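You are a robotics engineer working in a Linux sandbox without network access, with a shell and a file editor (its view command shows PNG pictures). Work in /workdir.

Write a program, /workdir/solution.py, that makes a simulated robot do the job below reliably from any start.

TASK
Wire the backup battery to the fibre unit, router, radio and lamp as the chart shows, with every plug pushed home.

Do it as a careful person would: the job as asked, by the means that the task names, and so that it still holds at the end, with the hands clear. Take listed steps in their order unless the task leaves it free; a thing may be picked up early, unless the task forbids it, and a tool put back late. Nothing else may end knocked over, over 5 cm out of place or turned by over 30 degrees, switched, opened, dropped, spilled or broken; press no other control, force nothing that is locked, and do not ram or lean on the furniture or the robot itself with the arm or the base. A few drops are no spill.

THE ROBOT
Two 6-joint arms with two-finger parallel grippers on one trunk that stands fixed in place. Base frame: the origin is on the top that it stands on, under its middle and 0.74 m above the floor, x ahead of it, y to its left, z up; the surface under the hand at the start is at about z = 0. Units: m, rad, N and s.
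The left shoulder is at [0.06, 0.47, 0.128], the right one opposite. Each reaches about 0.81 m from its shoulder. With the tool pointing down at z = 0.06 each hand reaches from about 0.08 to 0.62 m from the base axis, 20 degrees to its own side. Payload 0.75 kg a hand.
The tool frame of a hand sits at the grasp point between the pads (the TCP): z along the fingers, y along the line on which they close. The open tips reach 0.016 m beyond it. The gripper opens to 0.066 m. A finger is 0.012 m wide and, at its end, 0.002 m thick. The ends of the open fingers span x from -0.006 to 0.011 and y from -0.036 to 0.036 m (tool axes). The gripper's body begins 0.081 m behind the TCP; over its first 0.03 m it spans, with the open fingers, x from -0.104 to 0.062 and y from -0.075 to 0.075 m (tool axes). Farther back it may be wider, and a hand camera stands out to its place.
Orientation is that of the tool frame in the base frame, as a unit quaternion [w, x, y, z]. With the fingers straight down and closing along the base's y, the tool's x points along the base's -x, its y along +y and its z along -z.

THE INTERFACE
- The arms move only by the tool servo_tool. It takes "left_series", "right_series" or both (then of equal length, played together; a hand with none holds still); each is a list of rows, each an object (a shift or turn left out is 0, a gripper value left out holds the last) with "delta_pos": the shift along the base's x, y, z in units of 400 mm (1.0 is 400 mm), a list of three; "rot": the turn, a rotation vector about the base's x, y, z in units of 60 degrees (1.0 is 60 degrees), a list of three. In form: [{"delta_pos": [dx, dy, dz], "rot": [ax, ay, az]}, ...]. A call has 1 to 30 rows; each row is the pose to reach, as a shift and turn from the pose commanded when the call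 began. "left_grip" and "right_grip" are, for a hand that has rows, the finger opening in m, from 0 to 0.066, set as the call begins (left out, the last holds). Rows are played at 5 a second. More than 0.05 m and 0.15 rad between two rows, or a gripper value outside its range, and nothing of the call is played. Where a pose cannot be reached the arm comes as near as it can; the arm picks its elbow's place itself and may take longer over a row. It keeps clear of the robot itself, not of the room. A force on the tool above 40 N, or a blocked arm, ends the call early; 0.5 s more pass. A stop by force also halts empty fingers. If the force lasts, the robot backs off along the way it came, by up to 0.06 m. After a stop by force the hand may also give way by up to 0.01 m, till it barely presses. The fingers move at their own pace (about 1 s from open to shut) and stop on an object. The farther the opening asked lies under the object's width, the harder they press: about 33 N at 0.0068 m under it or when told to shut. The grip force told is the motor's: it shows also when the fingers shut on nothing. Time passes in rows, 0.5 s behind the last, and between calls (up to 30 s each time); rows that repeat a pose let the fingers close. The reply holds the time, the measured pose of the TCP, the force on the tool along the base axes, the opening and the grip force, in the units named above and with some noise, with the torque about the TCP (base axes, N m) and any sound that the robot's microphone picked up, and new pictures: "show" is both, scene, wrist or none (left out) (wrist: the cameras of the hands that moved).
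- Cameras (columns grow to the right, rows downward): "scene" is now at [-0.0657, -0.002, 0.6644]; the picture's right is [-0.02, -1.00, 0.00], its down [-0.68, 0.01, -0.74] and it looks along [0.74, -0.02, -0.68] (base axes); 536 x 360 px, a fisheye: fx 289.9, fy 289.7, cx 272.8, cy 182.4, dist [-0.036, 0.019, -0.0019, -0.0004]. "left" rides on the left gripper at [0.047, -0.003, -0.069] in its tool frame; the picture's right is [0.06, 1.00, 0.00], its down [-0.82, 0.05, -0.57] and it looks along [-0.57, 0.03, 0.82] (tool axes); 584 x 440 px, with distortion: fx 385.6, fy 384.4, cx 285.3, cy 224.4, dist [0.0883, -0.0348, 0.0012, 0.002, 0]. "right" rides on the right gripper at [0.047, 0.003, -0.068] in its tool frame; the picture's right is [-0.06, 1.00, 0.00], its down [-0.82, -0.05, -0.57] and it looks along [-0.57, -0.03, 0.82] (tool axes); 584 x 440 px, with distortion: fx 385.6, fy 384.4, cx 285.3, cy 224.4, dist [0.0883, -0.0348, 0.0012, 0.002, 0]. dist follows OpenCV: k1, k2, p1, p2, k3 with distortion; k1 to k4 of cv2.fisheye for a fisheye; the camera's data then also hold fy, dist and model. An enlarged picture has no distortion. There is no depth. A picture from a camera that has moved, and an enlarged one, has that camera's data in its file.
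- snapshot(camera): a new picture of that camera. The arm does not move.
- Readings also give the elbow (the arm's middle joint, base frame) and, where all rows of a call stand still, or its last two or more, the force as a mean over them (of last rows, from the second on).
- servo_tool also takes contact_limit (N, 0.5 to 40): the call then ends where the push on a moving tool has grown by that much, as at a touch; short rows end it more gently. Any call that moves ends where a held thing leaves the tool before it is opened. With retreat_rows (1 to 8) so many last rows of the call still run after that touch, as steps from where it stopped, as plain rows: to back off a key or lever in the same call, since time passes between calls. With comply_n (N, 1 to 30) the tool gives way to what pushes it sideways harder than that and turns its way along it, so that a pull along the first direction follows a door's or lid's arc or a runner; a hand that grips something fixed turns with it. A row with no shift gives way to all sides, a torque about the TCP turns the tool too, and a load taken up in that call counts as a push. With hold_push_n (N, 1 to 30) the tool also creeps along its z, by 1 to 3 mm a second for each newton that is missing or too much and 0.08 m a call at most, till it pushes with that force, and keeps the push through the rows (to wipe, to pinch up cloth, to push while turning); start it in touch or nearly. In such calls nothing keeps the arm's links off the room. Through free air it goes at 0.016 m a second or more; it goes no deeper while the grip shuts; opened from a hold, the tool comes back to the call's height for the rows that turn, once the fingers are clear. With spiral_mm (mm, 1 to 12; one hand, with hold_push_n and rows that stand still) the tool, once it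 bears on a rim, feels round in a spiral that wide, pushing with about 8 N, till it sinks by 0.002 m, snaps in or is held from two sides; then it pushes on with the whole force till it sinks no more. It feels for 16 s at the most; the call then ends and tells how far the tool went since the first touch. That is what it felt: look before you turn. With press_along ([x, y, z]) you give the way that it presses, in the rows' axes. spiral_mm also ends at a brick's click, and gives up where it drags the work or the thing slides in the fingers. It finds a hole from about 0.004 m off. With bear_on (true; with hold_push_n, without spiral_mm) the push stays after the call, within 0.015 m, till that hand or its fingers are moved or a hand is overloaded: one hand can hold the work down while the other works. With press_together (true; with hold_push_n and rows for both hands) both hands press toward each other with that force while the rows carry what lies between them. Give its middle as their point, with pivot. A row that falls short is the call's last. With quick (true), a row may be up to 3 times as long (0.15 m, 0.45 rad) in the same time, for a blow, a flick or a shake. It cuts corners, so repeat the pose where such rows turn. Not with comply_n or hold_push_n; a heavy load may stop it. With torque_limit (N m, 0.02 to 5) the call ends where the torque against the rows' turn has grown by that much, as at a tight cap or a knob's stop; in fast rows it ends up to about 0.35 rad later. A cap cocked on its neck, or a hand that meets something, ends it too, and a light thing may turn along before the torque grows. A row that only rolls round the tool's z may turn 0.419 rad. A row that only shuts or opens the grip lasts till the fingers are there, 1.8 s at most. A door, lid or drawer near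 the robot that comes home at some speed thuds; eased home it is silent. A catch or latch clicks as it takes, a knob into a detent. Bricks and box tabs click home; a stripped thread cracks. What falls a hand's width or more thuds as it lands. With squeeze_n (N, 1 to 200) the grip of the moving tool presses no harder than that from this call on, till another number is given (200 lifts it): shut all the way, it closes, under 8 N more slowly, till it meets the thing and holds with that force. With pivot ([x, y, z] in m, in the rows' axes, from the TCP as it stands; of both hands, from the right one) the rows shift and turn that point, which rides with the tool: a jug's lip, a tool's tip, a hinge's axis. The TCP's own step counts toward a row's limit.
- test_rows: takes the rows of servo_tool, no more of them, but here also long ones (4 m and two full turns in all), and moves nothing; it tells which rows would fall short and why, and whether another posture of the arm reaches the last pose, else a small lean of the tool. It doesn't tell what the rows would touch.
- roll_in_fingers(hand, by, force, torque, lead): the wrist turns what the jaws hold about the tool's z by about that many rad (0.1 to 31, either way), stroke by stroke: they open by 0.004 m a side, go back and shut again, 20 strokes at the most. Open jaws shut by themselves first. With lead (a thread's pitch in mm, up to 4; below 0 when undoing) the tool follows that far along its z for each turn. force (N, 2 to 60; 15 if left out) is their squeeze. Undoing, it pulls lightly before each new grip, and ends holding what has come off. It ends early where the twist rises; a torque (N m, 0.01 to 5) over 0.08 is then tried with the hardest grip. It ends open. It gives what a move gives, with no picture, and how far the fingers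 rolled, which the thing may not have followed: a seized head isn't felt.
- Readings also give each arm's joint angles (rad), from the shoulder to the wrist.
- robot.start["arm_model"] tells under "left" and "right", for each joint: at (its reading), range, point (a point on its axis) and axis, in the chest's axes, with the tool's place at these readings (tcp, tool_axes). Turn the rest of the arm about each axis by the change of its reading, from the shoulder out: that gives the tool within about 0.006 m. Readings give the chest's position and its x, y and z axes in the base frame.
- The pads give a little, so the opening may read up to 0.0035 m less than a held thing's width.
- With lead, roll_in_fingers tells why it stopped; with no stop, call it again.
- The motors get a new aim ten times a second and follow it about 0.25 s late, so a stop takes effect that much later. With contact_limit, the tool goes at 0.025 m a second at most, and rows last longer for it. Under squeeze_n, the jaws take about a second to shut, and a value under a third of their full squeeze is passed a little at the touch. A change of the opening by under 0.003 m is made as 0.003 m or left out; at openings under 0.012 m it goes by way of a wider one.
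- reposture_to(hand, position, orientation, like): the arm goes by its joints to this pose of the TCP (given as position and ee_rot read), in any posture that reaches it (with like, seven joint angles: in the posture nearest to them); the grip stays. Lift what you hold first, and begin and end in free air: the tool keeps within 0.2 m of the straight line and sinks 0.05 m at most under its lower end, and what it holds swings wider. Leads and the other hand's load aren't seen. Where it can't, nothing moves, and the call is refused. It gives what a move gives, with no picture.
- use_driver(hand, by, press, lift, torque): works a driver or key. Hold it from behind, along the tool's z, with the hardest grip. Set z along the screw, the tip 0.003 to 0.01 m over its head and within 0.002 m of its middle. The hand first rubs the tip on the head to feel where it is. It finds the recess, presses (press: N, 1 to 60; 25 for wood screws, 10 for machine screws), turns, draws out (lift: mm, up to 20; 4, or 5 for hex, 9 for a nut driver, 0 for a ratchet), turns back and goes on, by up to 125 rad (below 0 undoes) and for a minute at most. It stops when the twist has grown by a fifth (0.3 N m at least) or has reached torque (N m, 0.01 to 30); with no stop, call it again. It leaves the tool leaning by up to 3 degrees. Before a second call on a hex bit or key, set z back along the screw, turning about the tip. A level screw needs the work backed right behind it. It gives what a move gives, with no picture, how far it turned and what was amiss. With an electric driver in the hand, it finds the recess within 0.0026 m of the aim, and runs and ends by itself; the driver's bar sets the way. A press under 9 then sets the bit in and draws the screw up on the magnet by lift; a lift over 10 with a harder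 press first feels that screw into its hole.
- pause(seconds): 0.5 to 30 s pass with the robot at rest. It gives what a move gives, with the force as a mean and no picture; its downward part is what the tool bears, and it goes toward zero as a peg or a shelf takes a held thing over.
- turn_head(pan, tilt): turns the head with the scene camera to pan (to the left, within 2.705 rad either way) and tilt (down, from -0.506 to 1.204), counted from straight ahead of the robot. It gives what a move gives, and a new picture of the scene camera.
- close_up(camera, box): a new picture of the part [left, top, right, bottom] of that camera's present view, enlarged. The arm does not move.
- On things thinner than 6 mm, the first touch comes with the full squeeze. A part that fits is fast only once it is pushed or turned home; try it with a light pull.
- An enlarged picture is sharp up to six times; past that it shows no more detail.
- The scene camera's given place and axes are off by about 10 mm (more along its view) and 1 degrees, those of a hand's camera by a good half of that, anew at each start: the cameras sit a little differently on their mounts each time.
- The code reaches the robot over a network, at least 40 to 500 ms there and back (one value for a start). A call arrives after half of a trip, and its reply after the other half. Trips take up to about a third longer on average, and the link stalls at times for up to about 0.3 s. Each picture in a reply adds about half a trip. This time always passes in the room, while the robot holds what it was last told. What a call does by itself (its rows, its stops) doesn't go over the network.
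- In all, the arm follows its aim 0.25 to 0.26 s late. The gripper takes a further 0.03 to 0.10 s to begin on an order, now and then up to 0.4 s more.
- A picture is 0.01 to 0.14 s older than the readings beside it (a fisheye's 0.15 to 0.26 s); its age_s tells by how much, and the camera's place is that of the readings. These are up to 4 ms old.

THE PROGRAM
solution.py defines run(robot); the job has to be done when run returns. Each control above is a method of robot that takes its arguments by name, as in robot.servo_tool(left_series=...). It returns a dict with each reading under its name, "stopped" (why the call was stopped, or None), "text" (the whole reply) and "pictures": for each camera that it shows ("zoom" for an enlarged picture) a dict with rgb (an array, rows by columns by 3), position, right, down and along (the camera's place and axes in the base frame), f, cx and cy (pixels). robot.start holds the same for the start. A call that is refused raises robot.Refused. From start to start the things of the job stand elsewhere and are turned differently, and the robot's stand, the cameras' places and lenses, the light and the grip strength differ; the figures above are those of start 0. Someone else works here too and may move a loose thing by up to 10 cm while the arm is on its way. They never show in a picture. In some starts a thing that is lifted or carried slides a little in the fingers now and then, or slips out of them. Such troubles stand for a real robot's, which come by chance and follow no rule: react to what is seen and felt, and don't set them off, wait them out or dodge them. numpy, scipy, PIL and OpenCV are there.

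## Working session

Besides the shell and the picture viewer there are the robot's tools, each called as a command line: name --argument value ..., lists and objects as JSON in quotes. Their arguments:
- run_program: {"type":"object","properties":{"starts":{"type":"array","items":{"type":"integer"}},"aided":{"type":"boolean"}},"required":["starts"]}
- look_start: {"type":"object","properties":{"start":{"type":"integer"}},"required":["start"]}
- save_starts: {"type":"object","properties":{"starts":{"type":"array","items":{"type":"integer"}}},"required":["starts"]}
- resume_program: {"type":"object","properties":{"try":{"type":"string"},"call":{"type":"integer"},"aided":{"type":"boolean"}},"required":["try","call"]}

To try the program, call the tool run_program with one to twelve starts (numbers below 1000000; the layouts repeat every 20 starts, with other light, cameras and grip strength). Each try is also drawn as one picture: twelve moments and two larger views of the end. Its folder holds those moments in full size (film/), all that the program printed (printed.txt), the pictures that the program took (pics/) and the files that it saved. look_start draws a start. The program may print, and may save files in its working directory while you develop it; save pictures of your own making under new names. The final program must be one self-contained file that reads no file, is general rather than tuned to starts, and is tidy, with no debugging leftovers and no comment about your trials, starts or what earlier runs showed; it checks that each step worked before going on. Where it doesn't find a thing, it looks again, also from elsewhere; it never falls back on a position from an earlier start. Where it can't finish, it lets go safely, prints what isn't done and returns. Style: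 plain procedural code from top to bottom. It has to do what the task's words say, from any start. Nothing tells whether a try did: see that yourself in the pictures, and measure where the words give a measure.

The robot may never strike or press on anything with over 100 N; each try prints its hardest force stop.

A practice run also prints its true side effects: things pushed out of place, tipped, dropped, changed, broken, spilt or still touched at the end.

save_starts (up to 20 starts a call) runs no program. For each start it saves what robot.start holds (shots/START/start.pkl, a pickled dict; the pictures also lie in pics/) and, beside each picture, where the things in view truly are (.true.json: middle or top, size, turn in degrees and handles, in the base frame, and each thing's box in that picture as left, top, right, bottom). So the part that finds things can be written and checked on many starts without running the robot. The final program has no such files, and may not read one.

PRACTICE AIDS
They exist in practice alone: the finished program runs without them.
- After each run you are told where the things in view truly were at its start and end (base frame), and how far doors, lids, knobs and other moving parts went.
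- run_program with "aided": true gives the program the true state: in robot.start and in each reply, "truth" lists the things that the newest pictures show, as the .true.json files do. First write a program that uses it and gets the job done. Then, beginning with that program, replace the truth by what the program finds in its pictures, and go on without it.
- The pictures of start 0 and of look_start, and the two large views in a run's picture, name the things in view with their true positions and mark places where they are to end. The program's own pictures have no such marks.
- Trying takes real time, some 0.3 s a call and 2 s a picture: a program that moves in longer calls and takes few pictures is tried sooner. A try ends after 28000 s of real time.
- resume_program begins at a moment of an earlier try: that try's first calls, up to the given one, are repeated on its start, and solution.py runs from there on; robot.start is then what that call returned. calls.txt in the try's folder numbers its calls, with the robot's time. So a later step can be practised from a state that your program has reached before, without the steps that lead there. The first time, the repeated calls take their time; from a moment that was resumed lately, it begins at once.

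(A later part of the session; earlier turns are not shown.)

```bash
cd /workdir; cat runs/028_start0/trace.txt; echo; cat runs/024_start0/trace.txt | cut -c1-220 | head -230
```

```text
215 361 trim [2.339 -8.583 6.768 2.602 -5.607 1.798]
216 361  sight 0.8614 miss [0.9627 -1.246 -0.1252] gap 8.008 [-0.4923 0.6535 0.2248] at [314.2 48.27 39.24] [-0.4728 -4.45 0.5296] F [10.7 -13.1 -2.4]
217 362 press 5 [0.010 0.001] d [32.22 11.42 3.378 18.94 8.963 2.186] M [0.020 -0.23 -0.020]
218 362 held 0.9609 [-2.412 0.1095 13.76] [-24.56 0.4588 19.95] [-0.3812 15.63 -0.8287] 0.016
219 362  sight 0.9553 miss [3.031 -0.2238 -0.055] gap 6.037 [-0.3141 0.006 -0.062] at [314.2 48.07 39.18] [-0.4749 -4.45 0.5249] F [4.5 1.5 1.9]
220 365 press 5 [0.000 0.000] d [37.07 -16.4 15.65 18.16 9.118 -3.522] M [0.090 -0.010 0.030]
221 365 held 0.9604 [-2.441 0.1411 13.8] [-24.6 0.4973 19.97] [-0.3853 15.55 -0.8457] 0.016
222 365  sight 0.9625 miss [3.019 -0.1291 0.033] gap 5.928 [0.1158 0.038 0.6625] at [314.1 48.08 39.23] [-0.4767 -4.449 0.5204] F [19 -16.3 -2.4]
223 367 press 8 [0.000 0.000] d [56.2 -9.126 11.33 23.44 25.11 -11.28] M [0.070 -0.18 0.1]
224 367 held 0.9613 [-2.401 0.1436 13.75] [-24.54 0.513 19.96] [-0.3779 15.66 -0.8799] 0.016
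225 367  sight 0.9599 miss [3.102 -0.048 0.050] gap 5.746 [0.3138 0.3113 1.313] at [314.1 47.88 39.34] [-0.4789 -4.448 0.515] F [20.7 -15.3 -4]
226 369 press 11 [0.000 0.000] d [69.34 -5.803 11.84 28.61 26.82 -14.16] M [-0.34 -0.39 0.26]
227 369 held 0.9569 [-2.351 0.1832 13.85] [-24.43 0.6502 20.27] [-0.1918 16.21 -1.152] 0.016
228 369  sight 0.9376 miss [7.203 -0.1068 0.8012] gap 0.7351 [-0.1586 0.3423 1.373] at [314.2 47.47 38.64] [-0.4755 -4.449 0.5169] F [13.5 -5.8 -5.8]
229 371 press 14 [0.000 0.000] d [89.56 -4.797 22.4 43.11 33.58 -7.849] M [-0.23 -0.71 0.090]
230 371 held 0.9633 [-2.356 0.1963 13.91] [-24.45 0.6339 20.3] [-0.2658 16.14 -1.067] 0.016
231 371  sight 0.9705 miss [9.363 0.030 -0.064] gap -0.3364 [0.2654 0.1759 0.7379] at [314.1 47.56 39.48] [-0.4758 -4.448 0.5157] F [18.7 -6.6 -7.5]

board 0.5216 [0.325 -0.0240 0.0420] 0.969 [0.3219 -0.0259 0.0375]
socket USB A 0.8743 [0.3189 0.0072 0.0385] [-2.984 -3.407 -0.3866]
socket USB B 0.8317 [0.3157 0.0476 0.0381] [0.0524 -3.842 0.3094]
socket radio 0.8249 [0.3173 0.1742 0.0384] [0.3903 -3.976 0.1541]
socket lamp 0.838 [0.3189 0.3227 0.0394] [0.9108 -2.699 0.0980]
socket 12 V 0.9115 [0.3194 -0.0446 0.0395] [-2.853 -2.804 -0.2515]
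socket 9 V 0.8806 [0.321 -0.0963 0.0407] [-3.043 -1.815 0.3035]
socket router 0.874 [0.3197 -0.2282 0.0417] [-3.08 -1.021 0.6428]
socket fibre unit 0.6369 [0.315 -0.3828 0.0227] [-3.215 10.35 0.3457]
chart 0.7258 [[9 V yellow fibre unit] [12 V blue router] [USB A white radio] [USB B orange lamp]]
9 V yellow [[right 18 0] [right 14 0] [right 22 0] [right 11 0] [right 26 0] [right 8 0] [right 30 0] [right 34 0]]
fibre unit yellow [[right 18 0] [right 14 0] [right 22 0]]
12 V blue [[right 18 0] [right 14 0] [right 22 0] [right 11 0] [right 26 0] [right 30 0]]
router blue [[right 18 0] [right 14 0] [right 22 0] [right 11 0] [right 26 0] [right 30 0] [right 34 0]]
USB A white [[left 18 0] [left 14 0] [left 11 0] [right 11 0]]
radio white [[left 30 0] [left 34 0]]
USB B orange [[left 18 0] [left 14 0] [left 22 0] [left 11 0] [left 26 0] [left 30 0] [left 34 0]]
lamp orange [[left 18 0] [left 22 0] [left 26 0] [left 30 0] [left 34 0]]
look left 0.22 [[0.5052 0.318 1.364]]
recognise orange flat 0.3241 0.323 0.1928 True [0.5085 0.3227 0.0150]
recognise orange round 0.5766 0.9983 0.0000 True [0.5065 0.3241 0.0114]
shift [0.5065 0.3241 0.0114] 75.49 to [0.5182 0.47 0.0062] 75.49 {'hand': 'left', 'facing': 0, 'pitch': 0, 'roll': 0}
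recognise orange round 0.8072 0.9962 0.0000 True [0.5018 0.3338 0.0072]
pick orange round {'hand': 'left', 'facing': 0, 'pitch': 0, 'roll': 0} [0.5018 0.3338 0.0072] 76.27 0.0000 0
recognise orange round 0.9043 0.9426 0.6752 True [0.5005 0.3329 0.0070]
 down [-1.713 0.3411 -0.7558] 0.0170
held 0.9645 [5.969 -0.0322 11.21] [29.27 -0.2043 11.19] [0.1033 0.0004 179.6] 0.0110
look left 0.22 [[0.5592 0.221 1.568]]
recognise white flat 0.9154 0.992 0.0310 True [0.5553 0.2169 0.0131]
recognise white small 0.9154 0.992 1 True [0.5553 0.2169 0.0131]
shift [0.5553 0.2169 0.0131] 82.24 to [0.4282 0.47 0.0050] 82.24 {'hand': 'left', 'facing': 0, 'pitch': 0, 'roll': 0}
recognise white small 0.8891 0.9895 0.0000 True [0.5507 0.224 0.0055]
pick white small {'hand': 'left', 'facing': 0, 'pitch': 0, 'roll': 0} [0.5507 0.224 0.0055] 83.18 0.0000 0
recognise white small 0.8977 0.8584 0.2816 True [0.549 0.2227 0.0054]
 down [0.2072 0.3121 -0.3975] 0.0161
held 0.8208 [3.777 0.0005 10.76] [24.11 -0.2349 13.36] [-11.41 0.2551 179] 0.0159
look right -0.36 [[0.3932 -0.336 1.597]]
recognise yellow round 0.9145 0.992 0.9957 True [0.3948 -0.3384 0.0117]
shift [0.3948 -0.3384 0.0117] -100.6 to [0.5182 -0.53 0.0062] -100.6 {'hand': 'right', 'facing': 0, 'pitch': 0, 'roll': 0}
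recognise yellow round 0.8905 0.9377 0.9564 True [0.3895 -0.3378 0.0083]
pick yellow round {'hand': 'right', 'facing': 0, 'pitch': 0, 'roll': 0} [0.3895 -0.3378 0.0083] -99.31 0.0000 0
recognise yellow round 0.8869 0.9454 0.9413 True [0.3888 -0.3357 0.0082]
 down [0.4959 0.0402 -0.5498] 0.0181
held 0.859 [3.075 0.0739 11.47] [26.37 0.2519 11.95] [1.856 -0.0071 -179.6] 0.0108
look right -0.36 [[0.4362 -0.253 1.595]]
recognise blue round 0.917 0.9523 0.8107 True [0.4374 -0.254 0.0091]
shift [0.4374 -0.254 0.0091] -106.9 to [0.4282 -0.53 0.0062] -106.9 {'hand': 'right', 'facing': 0, 'pitch': 0, 'roll': 0}
recognise blue round 0.8338 0.9283 0.7666 True [0.4328 -0.2515 0.0083]
pick blue round {'hand': 'right', 'facing': 0, 'pitch': 0, 'roll': 0} [0.4328 -0.2515 0.0083] -106.4 0.0000 0
recognise blue round 0.9025 0.9472 0.7472 True [0.4315 -0.2498 0.0082]
 down [-0.1601 -0.0588 -0.2144] 0.0181
held 0.8378 [3.349 0.0662 10.82] [26.64 0.1386 11.36] [2.097 -0.0033 -179.8] 0.0108
== connect USB B 243.8
look left 0.0600 [[0.4172 -0.0350 1.6]]
recognise orange flat 0.9243 0.9854 1 True [0.4184 -0.0291 0.0095]
recognise orange round 0.5798 0.5477 0.3029 True [0.4196 -0.0336 -0.0008]
recognise orange flat 0.9201 0.9499 1 True [0.4132 -0.0234 0.0049]
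pick orange flat {'hand': 'left', 'facing': 180, 'pitch': 18, 'roll': 0, 'lean': 0} [0.4132 -0.0234 0.0049] -99.34 -0.0050 0
recognise orange flat 0.9189 0.9496 1 True [0.4119 -0.0239 0.0049]
 down [1.328 -0.8648 0.634] 0.0185
held 0.9477 [-2.429 0.1527 14] [-24.45 0.5003 20.62] [-1.158 16.72 -0.7084] 0.0159
held 0.9511 [-2.544 0.1751 13.97] [-24.73 0.6319 20.01] [-1.285 15.23 -0.98] 0.0159
 sight 0.7292 miss [-27.14 0.6852 -0.1555] gap 38.89 [-0.2338 -5.972 -0.0714] at [314 47.41 37.35] [-0.1311 -4.485 0.4877] F [0.8 0.1 3.9]
held 0.9586 [-2.457 0.1527 13.81] [-24.62 0.6102 19.93] [-1.32 15.45 -0.9746] 0.0159
SETBACK the orange plug has slid too far in the fingers
== connect USB B 287.2
look left 0.0600 [[0.3832 0.0190 1.595]]
recognise orange flat 0.9137 0.9882 1 True [0.3866 0.0204 0.0073]
recognise orange round 0.5915 0.534 0.5729 True [0.383 0.0203 -0.0042]
SETBACK the left arm stopped: stopped in row 15 (left hand): the arm was blocked (forearm on something outside); the commanded pose is now the measured one
== connect USB B 299.4
look left 0.0600 [[0.3842 0.0190 1.6]]
recognise orange flat 0.9115 0.9884 1 True [0.3869 0.0205 0.0074]
recognise orange round 0.5923 0.5378 0.5977 True [0.3835 0.0204 -0.0039]
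recognise orange flat 0.9096 0.99 1 True [0.3827 0.0242 0.0032]
pick orange flat {'hand': 'left', 'facing': 180, 'pitch': 18, 'roll': 0, 'lean': 0} [0.3827 0.0242 0.0032] -159.4 -0.0050 0
recognise orange flat 0.9159 0.9902 1 True [0.3809 0.0252 0.0030]
 down [-2.163 1.081 -7.174] 0.0166
held 0.9421 [0.0288 0.1464 21.61] [-21.97 0.524 28.32] [-0.5515 16.96 -0.8725] 0.0156
held 0.9497 [0.0374 0.1638 21.6] [-21.95 0.5942 28.33] [-0.5763 17.03 -1.002] 0.0156
 sight 0.7074 miss [-25.67 2.331 7.357] gap 24.22 [0.6383 -4.312 0.0139] at [315.1 47.22 37.45] [0.0107 -3.93 0.4562] F [1.3 -1.2 2.8]
held 0.9499 [0.0290 0.1699 21.63] [-21.96 0.5957 28.34] [-0.5943 16.99 -0.9878] 0.0156
 sight 0.7038 miss [-16.65 2.773 6.085] gap 17.91 [1.001 -5.15 0.7285] at [315.3 47.29 38.57] [0.352 -8.628 -0.2176] F [12.8 -14.9 -0.8]
 sight 0.6861 miss [-9.158 1.219 1.171] gap 16.65 [-0.3532 -0.0236 -0.2681] at [315.1 47.11 39.46] [0.2157 -8.468 -0.2777] F [11.7 -13.6 -0.6]
 sight 0.6717 miss [-5.427 0.8381 -0.3525] gap 14.97 [0.0355 -0.2879 0.4849] at [315 47.18 39.69] [0.2348 -8.412 -0.3217] F [11.2 -13.2 -1.2]
 sight 0.6867 miss [-2.551 0.6103 0.536] gap 10.9 [-0.0447 -0.0608 -0.2362] at [314.8 47.12 39.86] [0.2245 -8.374 -0.3298] F [10.6 -13.4 -2]
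 sight 0.6429 miss [-0.6087 -0.6197 -0.5847] gap 10.51 [-0.6124 -0.5826 0.2138] at [314.7 47.32 39.61] [0.2697 -8.359 -0.4044] F [-3.8 6.4 -0.1]
 sight 0.712 miss [-0.6382 1.512 0.6813] gap 8.951 [0.2063 -0.5402 -0.2548] at [314.6 47.24 39.87] [0.2693 -8.327 -0.3616] F [7 -9.7 -2.8]
 sight 0.7093 miss [-4.613 1.328 2.998] gap 9.865 [0.0595 0.3294 -0.3137] at [314.8 47.36 39.54] [0.2298 -8.322 -0.3292] F [1 -2.2 -5.7]
held 0.9408 [0.0740 0.188 21.8] [-21.85 0.5992 28.74] [-0.538 17.57 -0.9576] 0.0156
 sight 0.7043 miss [1.689 1.033 0.0838] gap 7.026 [0.2483 0.6843 0.5847] at [314.8 47.17 39.88] [0.2722 -8.305 -0.35] F [10.7 -13.8 -0.4]
push 0 gap 7.026 False slid [0.0450 0.0181 0.172]
held 0.9516 [0.2335 0.2048 22.13] [-21.52 0.588 29.6] [-0.6088 18.95 -0.8706] 0.0156
 sight 0.9066 miss [3.665 0.1348 0.0394] gap 4.856 [0.1178 1.608 0.6044] at [314.7 46.99 39.87] [0.3108 -8.298 -0.3831] F [11.6 -7.3 -1.2]
push 6 gap 4.856 True slid [0.2044 0.0350 0.5068]
held 0.9533 [0.3802 0.2704 22.24] [-21.25 0.7247 30.05] [-0.874 19.86 -1.002] 0.0156
 sight 0.8999 miss [3.601 0.0789 0.0550] gap 4.668 [0.423 2.48 0.8801] at [314.8 46.73 39.82] [0.2947 -8.295 -0.3913] F [22.1 -17.8 0.0000]
push 9 gap 4.668 True slid [0.3512 0.1005 0.6148]
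held 0.9602 [0.9098 0.5408 22.25] [-20.5 1.568 30.59] [-1.689 21.31 -2.303] 0.0159
 sight 0.915 miss [4.293 0.0418 -0.1113] gap 3.846 [0.718 3.672 2.457] at [314.8 46.41 39.99] [0.2226 -8.309 -0.3125] F [24.2 -16 2.1]
push 12 gap 3.846 True slid [0.8808 0.3709 0.6196]
held 0.9583 [1.256 0.6449 22.33] [-19.97 1.929 31.1] [-1.754 22.47 -2.936] 0.0159
 sight 0.8947 miss [4.299 0.0070 -0.0818] gap 3.489 [0.6774 4.859 3.343] at [314.8 46.38 39.81] [0.1795 -8.319 -0.2793] F [28.8 -19.4 2.9]
push 15 gap 3.489 True slid [1.227 0.475 0.7058]
held 0.9304 [4.513 0.6594 21.54] [-15.94 2.556 31.88] [-2.227 26.86 -4.377] 0.0159
 sight 0.9295 miss [4.268 0.9721 -0.1301] gap 2.611 [1.033 8.572 4.967] at [314.8 47.13 39.58] [0.2529 -8.321 -0.3063] F [29.1 -15.7 4]
push 18 gap 2.611 True slid [4.484 0.4895 -0.0876]
== connect USB B 354.5
inspect USB B 0.977 [-3.729 -2.06 0.132] [0.4907 -0.5232 5.414]
 sight 0.7895 miss [3.218 0.0544 0.6382] gap 5.253 [0.0941 -0.5437 5.296] at [314.9 47.1 39.21] [0.374 -8.303 -0.1839] F [0.6 -0.3 3.7]
behind 0.0055 [-0.4092 -0.6191 2.894]
 behind 6 [1.51 -2.056 -5.202] [7.3 -0.4 2.3]
 behind 10 [3.53 -4.823 -10.66] [18 -7.6 5.2]
 behind 14 [5.013 -5.848 -13.27] [23.4 -9.8 7]
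SETBACK the left arm stopped: stopped in row 5 (left hand): the force on the tool passed its limit at 40 N (the readings are from after the stop); the commanded pose is now the measured one
== connect USB B 378.7
inspect USB B 0.4125 [2.989 -2.016 0.5501] [4.85 -8.877 5.059]
look left 0.0600 [[0.3382 0.0420 1.181]]
recognise orange flat 0.2667 0.5432 0.0126 True [0.3399 0.0473 0.0284]
recognise orange round 0.2876 0.3325 0.0174 True [0.3462 0.0455 0.0335]
look right -0.0600 [[0.3452 0.0800 1.373]]
recognise orange flat 0.3073 0.5547 0.2076 True [0.3481 0.0583 0.0392]
recognise orange round 0.3332 0.6137 0.0000 True [0.3593 0.0485 0.0606]
look left 0.22 []
look right -0.22 []
look left 0.36 [[0.5242 0.451 1.594]]
recognise orange flat 0.5592 0.4785 0.1548 True [0.526 0.4513 -0.0012]
recognise orange round 0.9167 0.9971 0.8564 True [0.5213 0.446 0.0136]
look right -0.36 []
look left 0.5 [[0.5232 0.452 1.59]]
recognise orange flat 0.5618 0.4778 0.1236 True [0.5224 0.4535 0.0225]
recognise orange round 0.9461 0.9367 0.8295 True [0.5201 0.4536 0.0187]
look right -0.5 []
SETBACK no loose orange plug is in sight
== connect USB B 477
look left 0.0600 [[0.3412 0.0420 1.197]]
recognise orange flat 0.2663 0.4738 0.2319 True [0.3508 0.0504 0.0459]
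recognise orange round 0.2911 0.3424 0.0322 True [0.3481 0.0458 0.0371]
look right -0.0600 [[0.3452 0.0800 1.377]]
recognise orange flat 0.3118 0.5067 0.0969 True [0.3493 0.0588 0.0393]
recognise orange round 0.3228 0.5366 0.0000 True [0.3615 0.0506 0.0584]
look left 0.22 []
look right -0.22 []
look left 0.36 [[0.5242 0.451 1.594]]
recognise orange flat 0.5549 0.4705 0.1258 True [0.5228 0.444 0.0209]
recognise orange round 0.9188 0.9966 0.7902 True [0.5214 0.446 0.0134]
look right -0.36 []
look left 0.5 [[0.5232 0.453 1.589]]
recognise orange flat 0.5828 0.4774 0.1069 True [0.5223 0.4534 0.0220]
recognise orange round 0.9801 0.9259 0.8725 True [0.5201 0.4536 0.0186]
look right -0.5 []
SETBACK no loose orange plug is in sight
== connect USB B 584.2
look left 0.0600 [[0.3392 0.0410 1.192]]
recognise orange flat 0.2761 0.4771 0.0345 True [0.3497 0.0503 0.0454]
recognise orange round 0.3005 0.3385 0.0406 True [0.3473 0.0456 0.0355]
look right -0.0600 [[0.3452 0.0800 1.368]]
recognise orange flat 0.3041 0.5343 0.1784 True [0.3485 0.0583 0.0394]
recognise orange round 0.3213 0.5251 0.0000 True [0.3622 0.0496 0.0595]
look left 0.22 []
look right -0.22 []
look left 0.36 [[0.5232 0.452 1.596]]
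recognise orange flat 0.5561 0.466 0.1271 True [0.5228 0.4444 0.0207]
recognise orange round 0.9192 0.9971 0.7933 True [0.5214 0.4464 0.0134]
look right -0.36 []
look left 0.5 [[0.5232 0.452 1.586]]
recognise orange flat 0.5603 0.5121 0.1569 True [0.5225 0.4533 0.0219]
recognise orange round 0.9433 0.9465 0.784 True [0.5202 0.4535 0.0186]
look right -0.5 []
SETBACK no loose orange plug is in sight
== connect USB B 692
look left 0.0600 [[0.3422 0.0430 1.217]]
recognise orange flat 0.2527 0.334 0.1527 True [0.3567 0.0520 0.0460]
recognise orange round 0.3065 0.3463 0.0233 True [0.3482 0.0463 0.0368]
look right -0.0600 [[0.3452 0.0800 1.373]]
recognise orange flat 0.297 0.5362 0.1711 True [0.3488 0.0585 0.0394]
recognise orange round 0.3164 0.5449 0.0000 True [0.3619 0.0503 0.0587]
look left 0.22 []
look right -0.22 []
look left 0.36 [[0.5232 0.452 1.596]]
recognise orange flat 0.5468 0.4656 0.1315 True [0.5226 0.4442 0.0209]
recognise orange round 0.9187 0.9969 0.7934 True [0.5212 0.4462 0.0136]
look right -0.36 []
look left 0.5 [[0.5232 0.452 1.59]]
recognise orange flat 0.5765 0.4812 0.1517 True [0.5225 0.4535 0.0219]
recognise orange round 0.9741 0.9366 0.8228 True [0.5202 0.4538 0.0187]
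look right -0.5 []
SETBACK no loose orange plug is in sight
== connect USB B 799.6
look left 0.0600 [[0.3422 0.0420 1.2]]
recognise orange flat 0.2619 0.4768 0.1647 True [0.3452 0.0483 0.0317]
recognise orange round 0.2856 0.3259 0.0192 True [0.348 0.0459 0.0360]
look right -0.0600 [[0.3452 0.0800 1.344]]
recognise orange flat 0.3078 0.5511 0.0000 True [0.3484 0.0582 0.0395]
recognise orange round 0.3291 0.6103 0.0000 True [0.3597 0.0482 0.0614]
look left 0.22 []
look right -0.22 []
look left 0.36 [[0.5242 0.451 1.591]]
recognise orange flat 0.5585 0.4642 0.14 True [0.5248 0.448 0.0089]
recognise orange round 0.9193 0.9961 0.7821 True [0.5215 0.4461 0.0138]
look right -0.36 []
look left 0.5 [[0.5232 0.453 1.589]]
recognise orange flat 0.5582 0.4785 0.1184 True [0.5221 0.4535 0.0228]
recognise orange round 0.9481 0.9295 0.7863 True [0.5199 0.4536 0.0188]
look right -0.5 []
SETBACK no loose orange plug is in sight
== connect USB A 906.9
look left 0.0600 []
look right -0.0600 [[0.4742 -0.11 1.593] [0.4702 -0.0800 1.138]]
recognise white flat 0.9167 0.9772 1 True [0.4734 -0.103 0.0154]
recognise white small 0.9167 0.9772 0.0000 True [0.4734 -0.103 0.0154]
shift [0.4734 -0.103 0.0154] -80.35 to [0.3982 0.0150 0.0050] 158 {'hand': 'right', 'facing': 0, 'pitch': 0, 'roll': -10}
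recognise white flat 0.6025 0.5999 0.0000 True [0.4706 -0.1131 0.0078]
SETBACK the white plug is no longer where it was
== connect USB A 966.9
look left 0.0600 []
look right -0.0600 [[0.4752 -0.113 1.6] [0.4712 -0.0830 1.214]]
recognise white flat 0.6266 0.7012 0.5451 True [0.4736 -0.1056 0.0155]
recognise white small 0.6266 0.7012 0.4523 True [0.4736 -0.1056 0.0155]
shift [0.4736 -0.1056 0.0155] -80.35 to [0.3982 0.0150 0.0050] 158 {'hand': 'right', 'facing': 0, 'pitch': 0, 'roll': -10}
recognise white flat 0.5997 0.6003 0.0627 True [0.4708 -0.113 0.0080]
pick white flat {'hand': 'right', 'facing': 0, 'pitch': 0, 'roll': 0} [0.4708 -0.113 0.0080] -80.3 0.0040 4
recognise white flat 0.5977 0.6009 0.0202 True [0.4693 -0.111 0.0063]
 down [1.06 -0.8273 -0.6917] 0.0176
held 0.7187 [-6.028 -0.4089 18.14] [16.92 -1.93 17.7] [1.665 -0.2331 176.2] 0.0161
== connect USB A 1044
look left 0.0600 [[0.4092 -0.0050 1.566]]
recognise white flat 0.7775 0.9886 0.7533 True [0.4159 -0.0037 0.0084]
recognise white small 0.7775 0.9886 0.0764 True [0.4159 -0.0037 0.0084]
shift [0.4159 -0.0037 0.0084] -175.3 to [0.3982 -0.0150 0.0050] 178.8 {'hand': 'right', 'facing': 0, 'pitch': 0, 'roll': 0}
```

```bash
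cd /workdir; ls shots/0 shots/0/pics; cat shots/0/pics/*scene.true.json | head -150; ls runs/028_start0; cat runs/028_start0/printed.txt
```

```text
shots/0:
pics
start.pkl

shots/0/pics:
000_left.json
000_left.png
000_left.true.json
000_right.json
000_right.png
000_right.true.json
000_scene.json
000_scene.png
000_scene.true.json
{"time_s": 0.0, "things": [{"name": "yellow lead", "centre": [0.447, -0.094, 0.003], "corners": [[0.481, 0.127, 0.006], [0.481, 0.127, 0.006], [0.39, -0.312, 0.006], [0.39, -0.312, 0.006]], "top_z": 0.006, "box": [231, 220, 380, 246]}, {"name": "yellow round plug", "centre": [0.478, 0.149, 0.006], "size": [0.012, 0.012, 0.048], "yaw": 7.0, "tilt": 90, "foot_top_z": [0.0, 0.013], "box": [214, 220, 231, 226]}, {"name": "yellow round plug", "centre": [0.386, -0.333, 0.006], "size": [0.012, 0.012, 0.048], "yaw": 170.0, "tilt": 90, "foot_top_z": [0.0, 0.013], "box": [379, 240, 395, 247]}, {"name": "blue lead", "centre": [0.4, -0.004, 0.004], "corners": [[0.418, -0.227, 0.006], [0.408, 0.22, 0.006], [0.408, 0.22, 0.006], [0.418, -0.227, 0.006]], "top_z": 0.008, "box": [196, 237, 351, 247]}, {"name": "blue round plug", "centre": [0.407, 0.242, 0.006], "size": [0.012, 0.012, 0.048], "yaw": 3.0, "tilt": 90, "foot_top_z": [-0.001, 0.013], "box": [181, 239, 197, 245]}, {"name": "blue round plug", "centre": [0.424, -0.248, 0.006], "size": [0.012, 0.012, 0.048], "yaw": -162.0, "tilt": 89, "foot_top_z": [-0.001, 0.014], "box": [351, 232, 364, 238]}, {"name": "white lead", "centre": [0.516, -0.017, 0.003], "corners": [[0.545, 0.206, 0.005], [0.545, 0.206, 0.005], [0.488, -0.239, 0.005], [0.488, -0.239, 0.005]], "top_z": 0.005, "box": [208, 206, 350, 220]}, {"name": "white flat plug", "centre": [0.485, -0.26, 0.005], "size": [0.017, 0.01, 0.047], "yaw": 173.0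, "tilt": 90, "foot_top_z": [0.0, 0.011], "box": [350, 215, 364, 222]}, {"name": "white small flat plug", "centre": [0.548, 0.226, 0.005], "size": [0.017, 0.01, 0.044], "yaw": -7.0, "tilt": 90, "foot_top_z": [0.0, 0.011], "box": [197, 203, 208, 210]}, {"name": "orange lead", "centre": [0.457, 0.096, 0.003], "corners": [[0.493, 0.314, 0.006], [0.493, 0.314, 0.006], [0.388, -0.109, 0.005], [0.388, -0.109, 0.005]], "top_z": 0.006, "box": [172, 218, 312, 247]}, {"name": "orange flat plug", "centre": [0.377, -0.128, 0.005], "size": [0.017, 0.01, 0.047], "yaw": 148.0, "tilt": 90, "foot_top_z": [0.0, 0.011]}]}calls.txt
film
film.png
job_219.pkl
job_222.pkl
job_225.pkl
job_228.pkl
job_231.pkl
pics
printed.txt
servo.txt
solution.py
trace.txt
```

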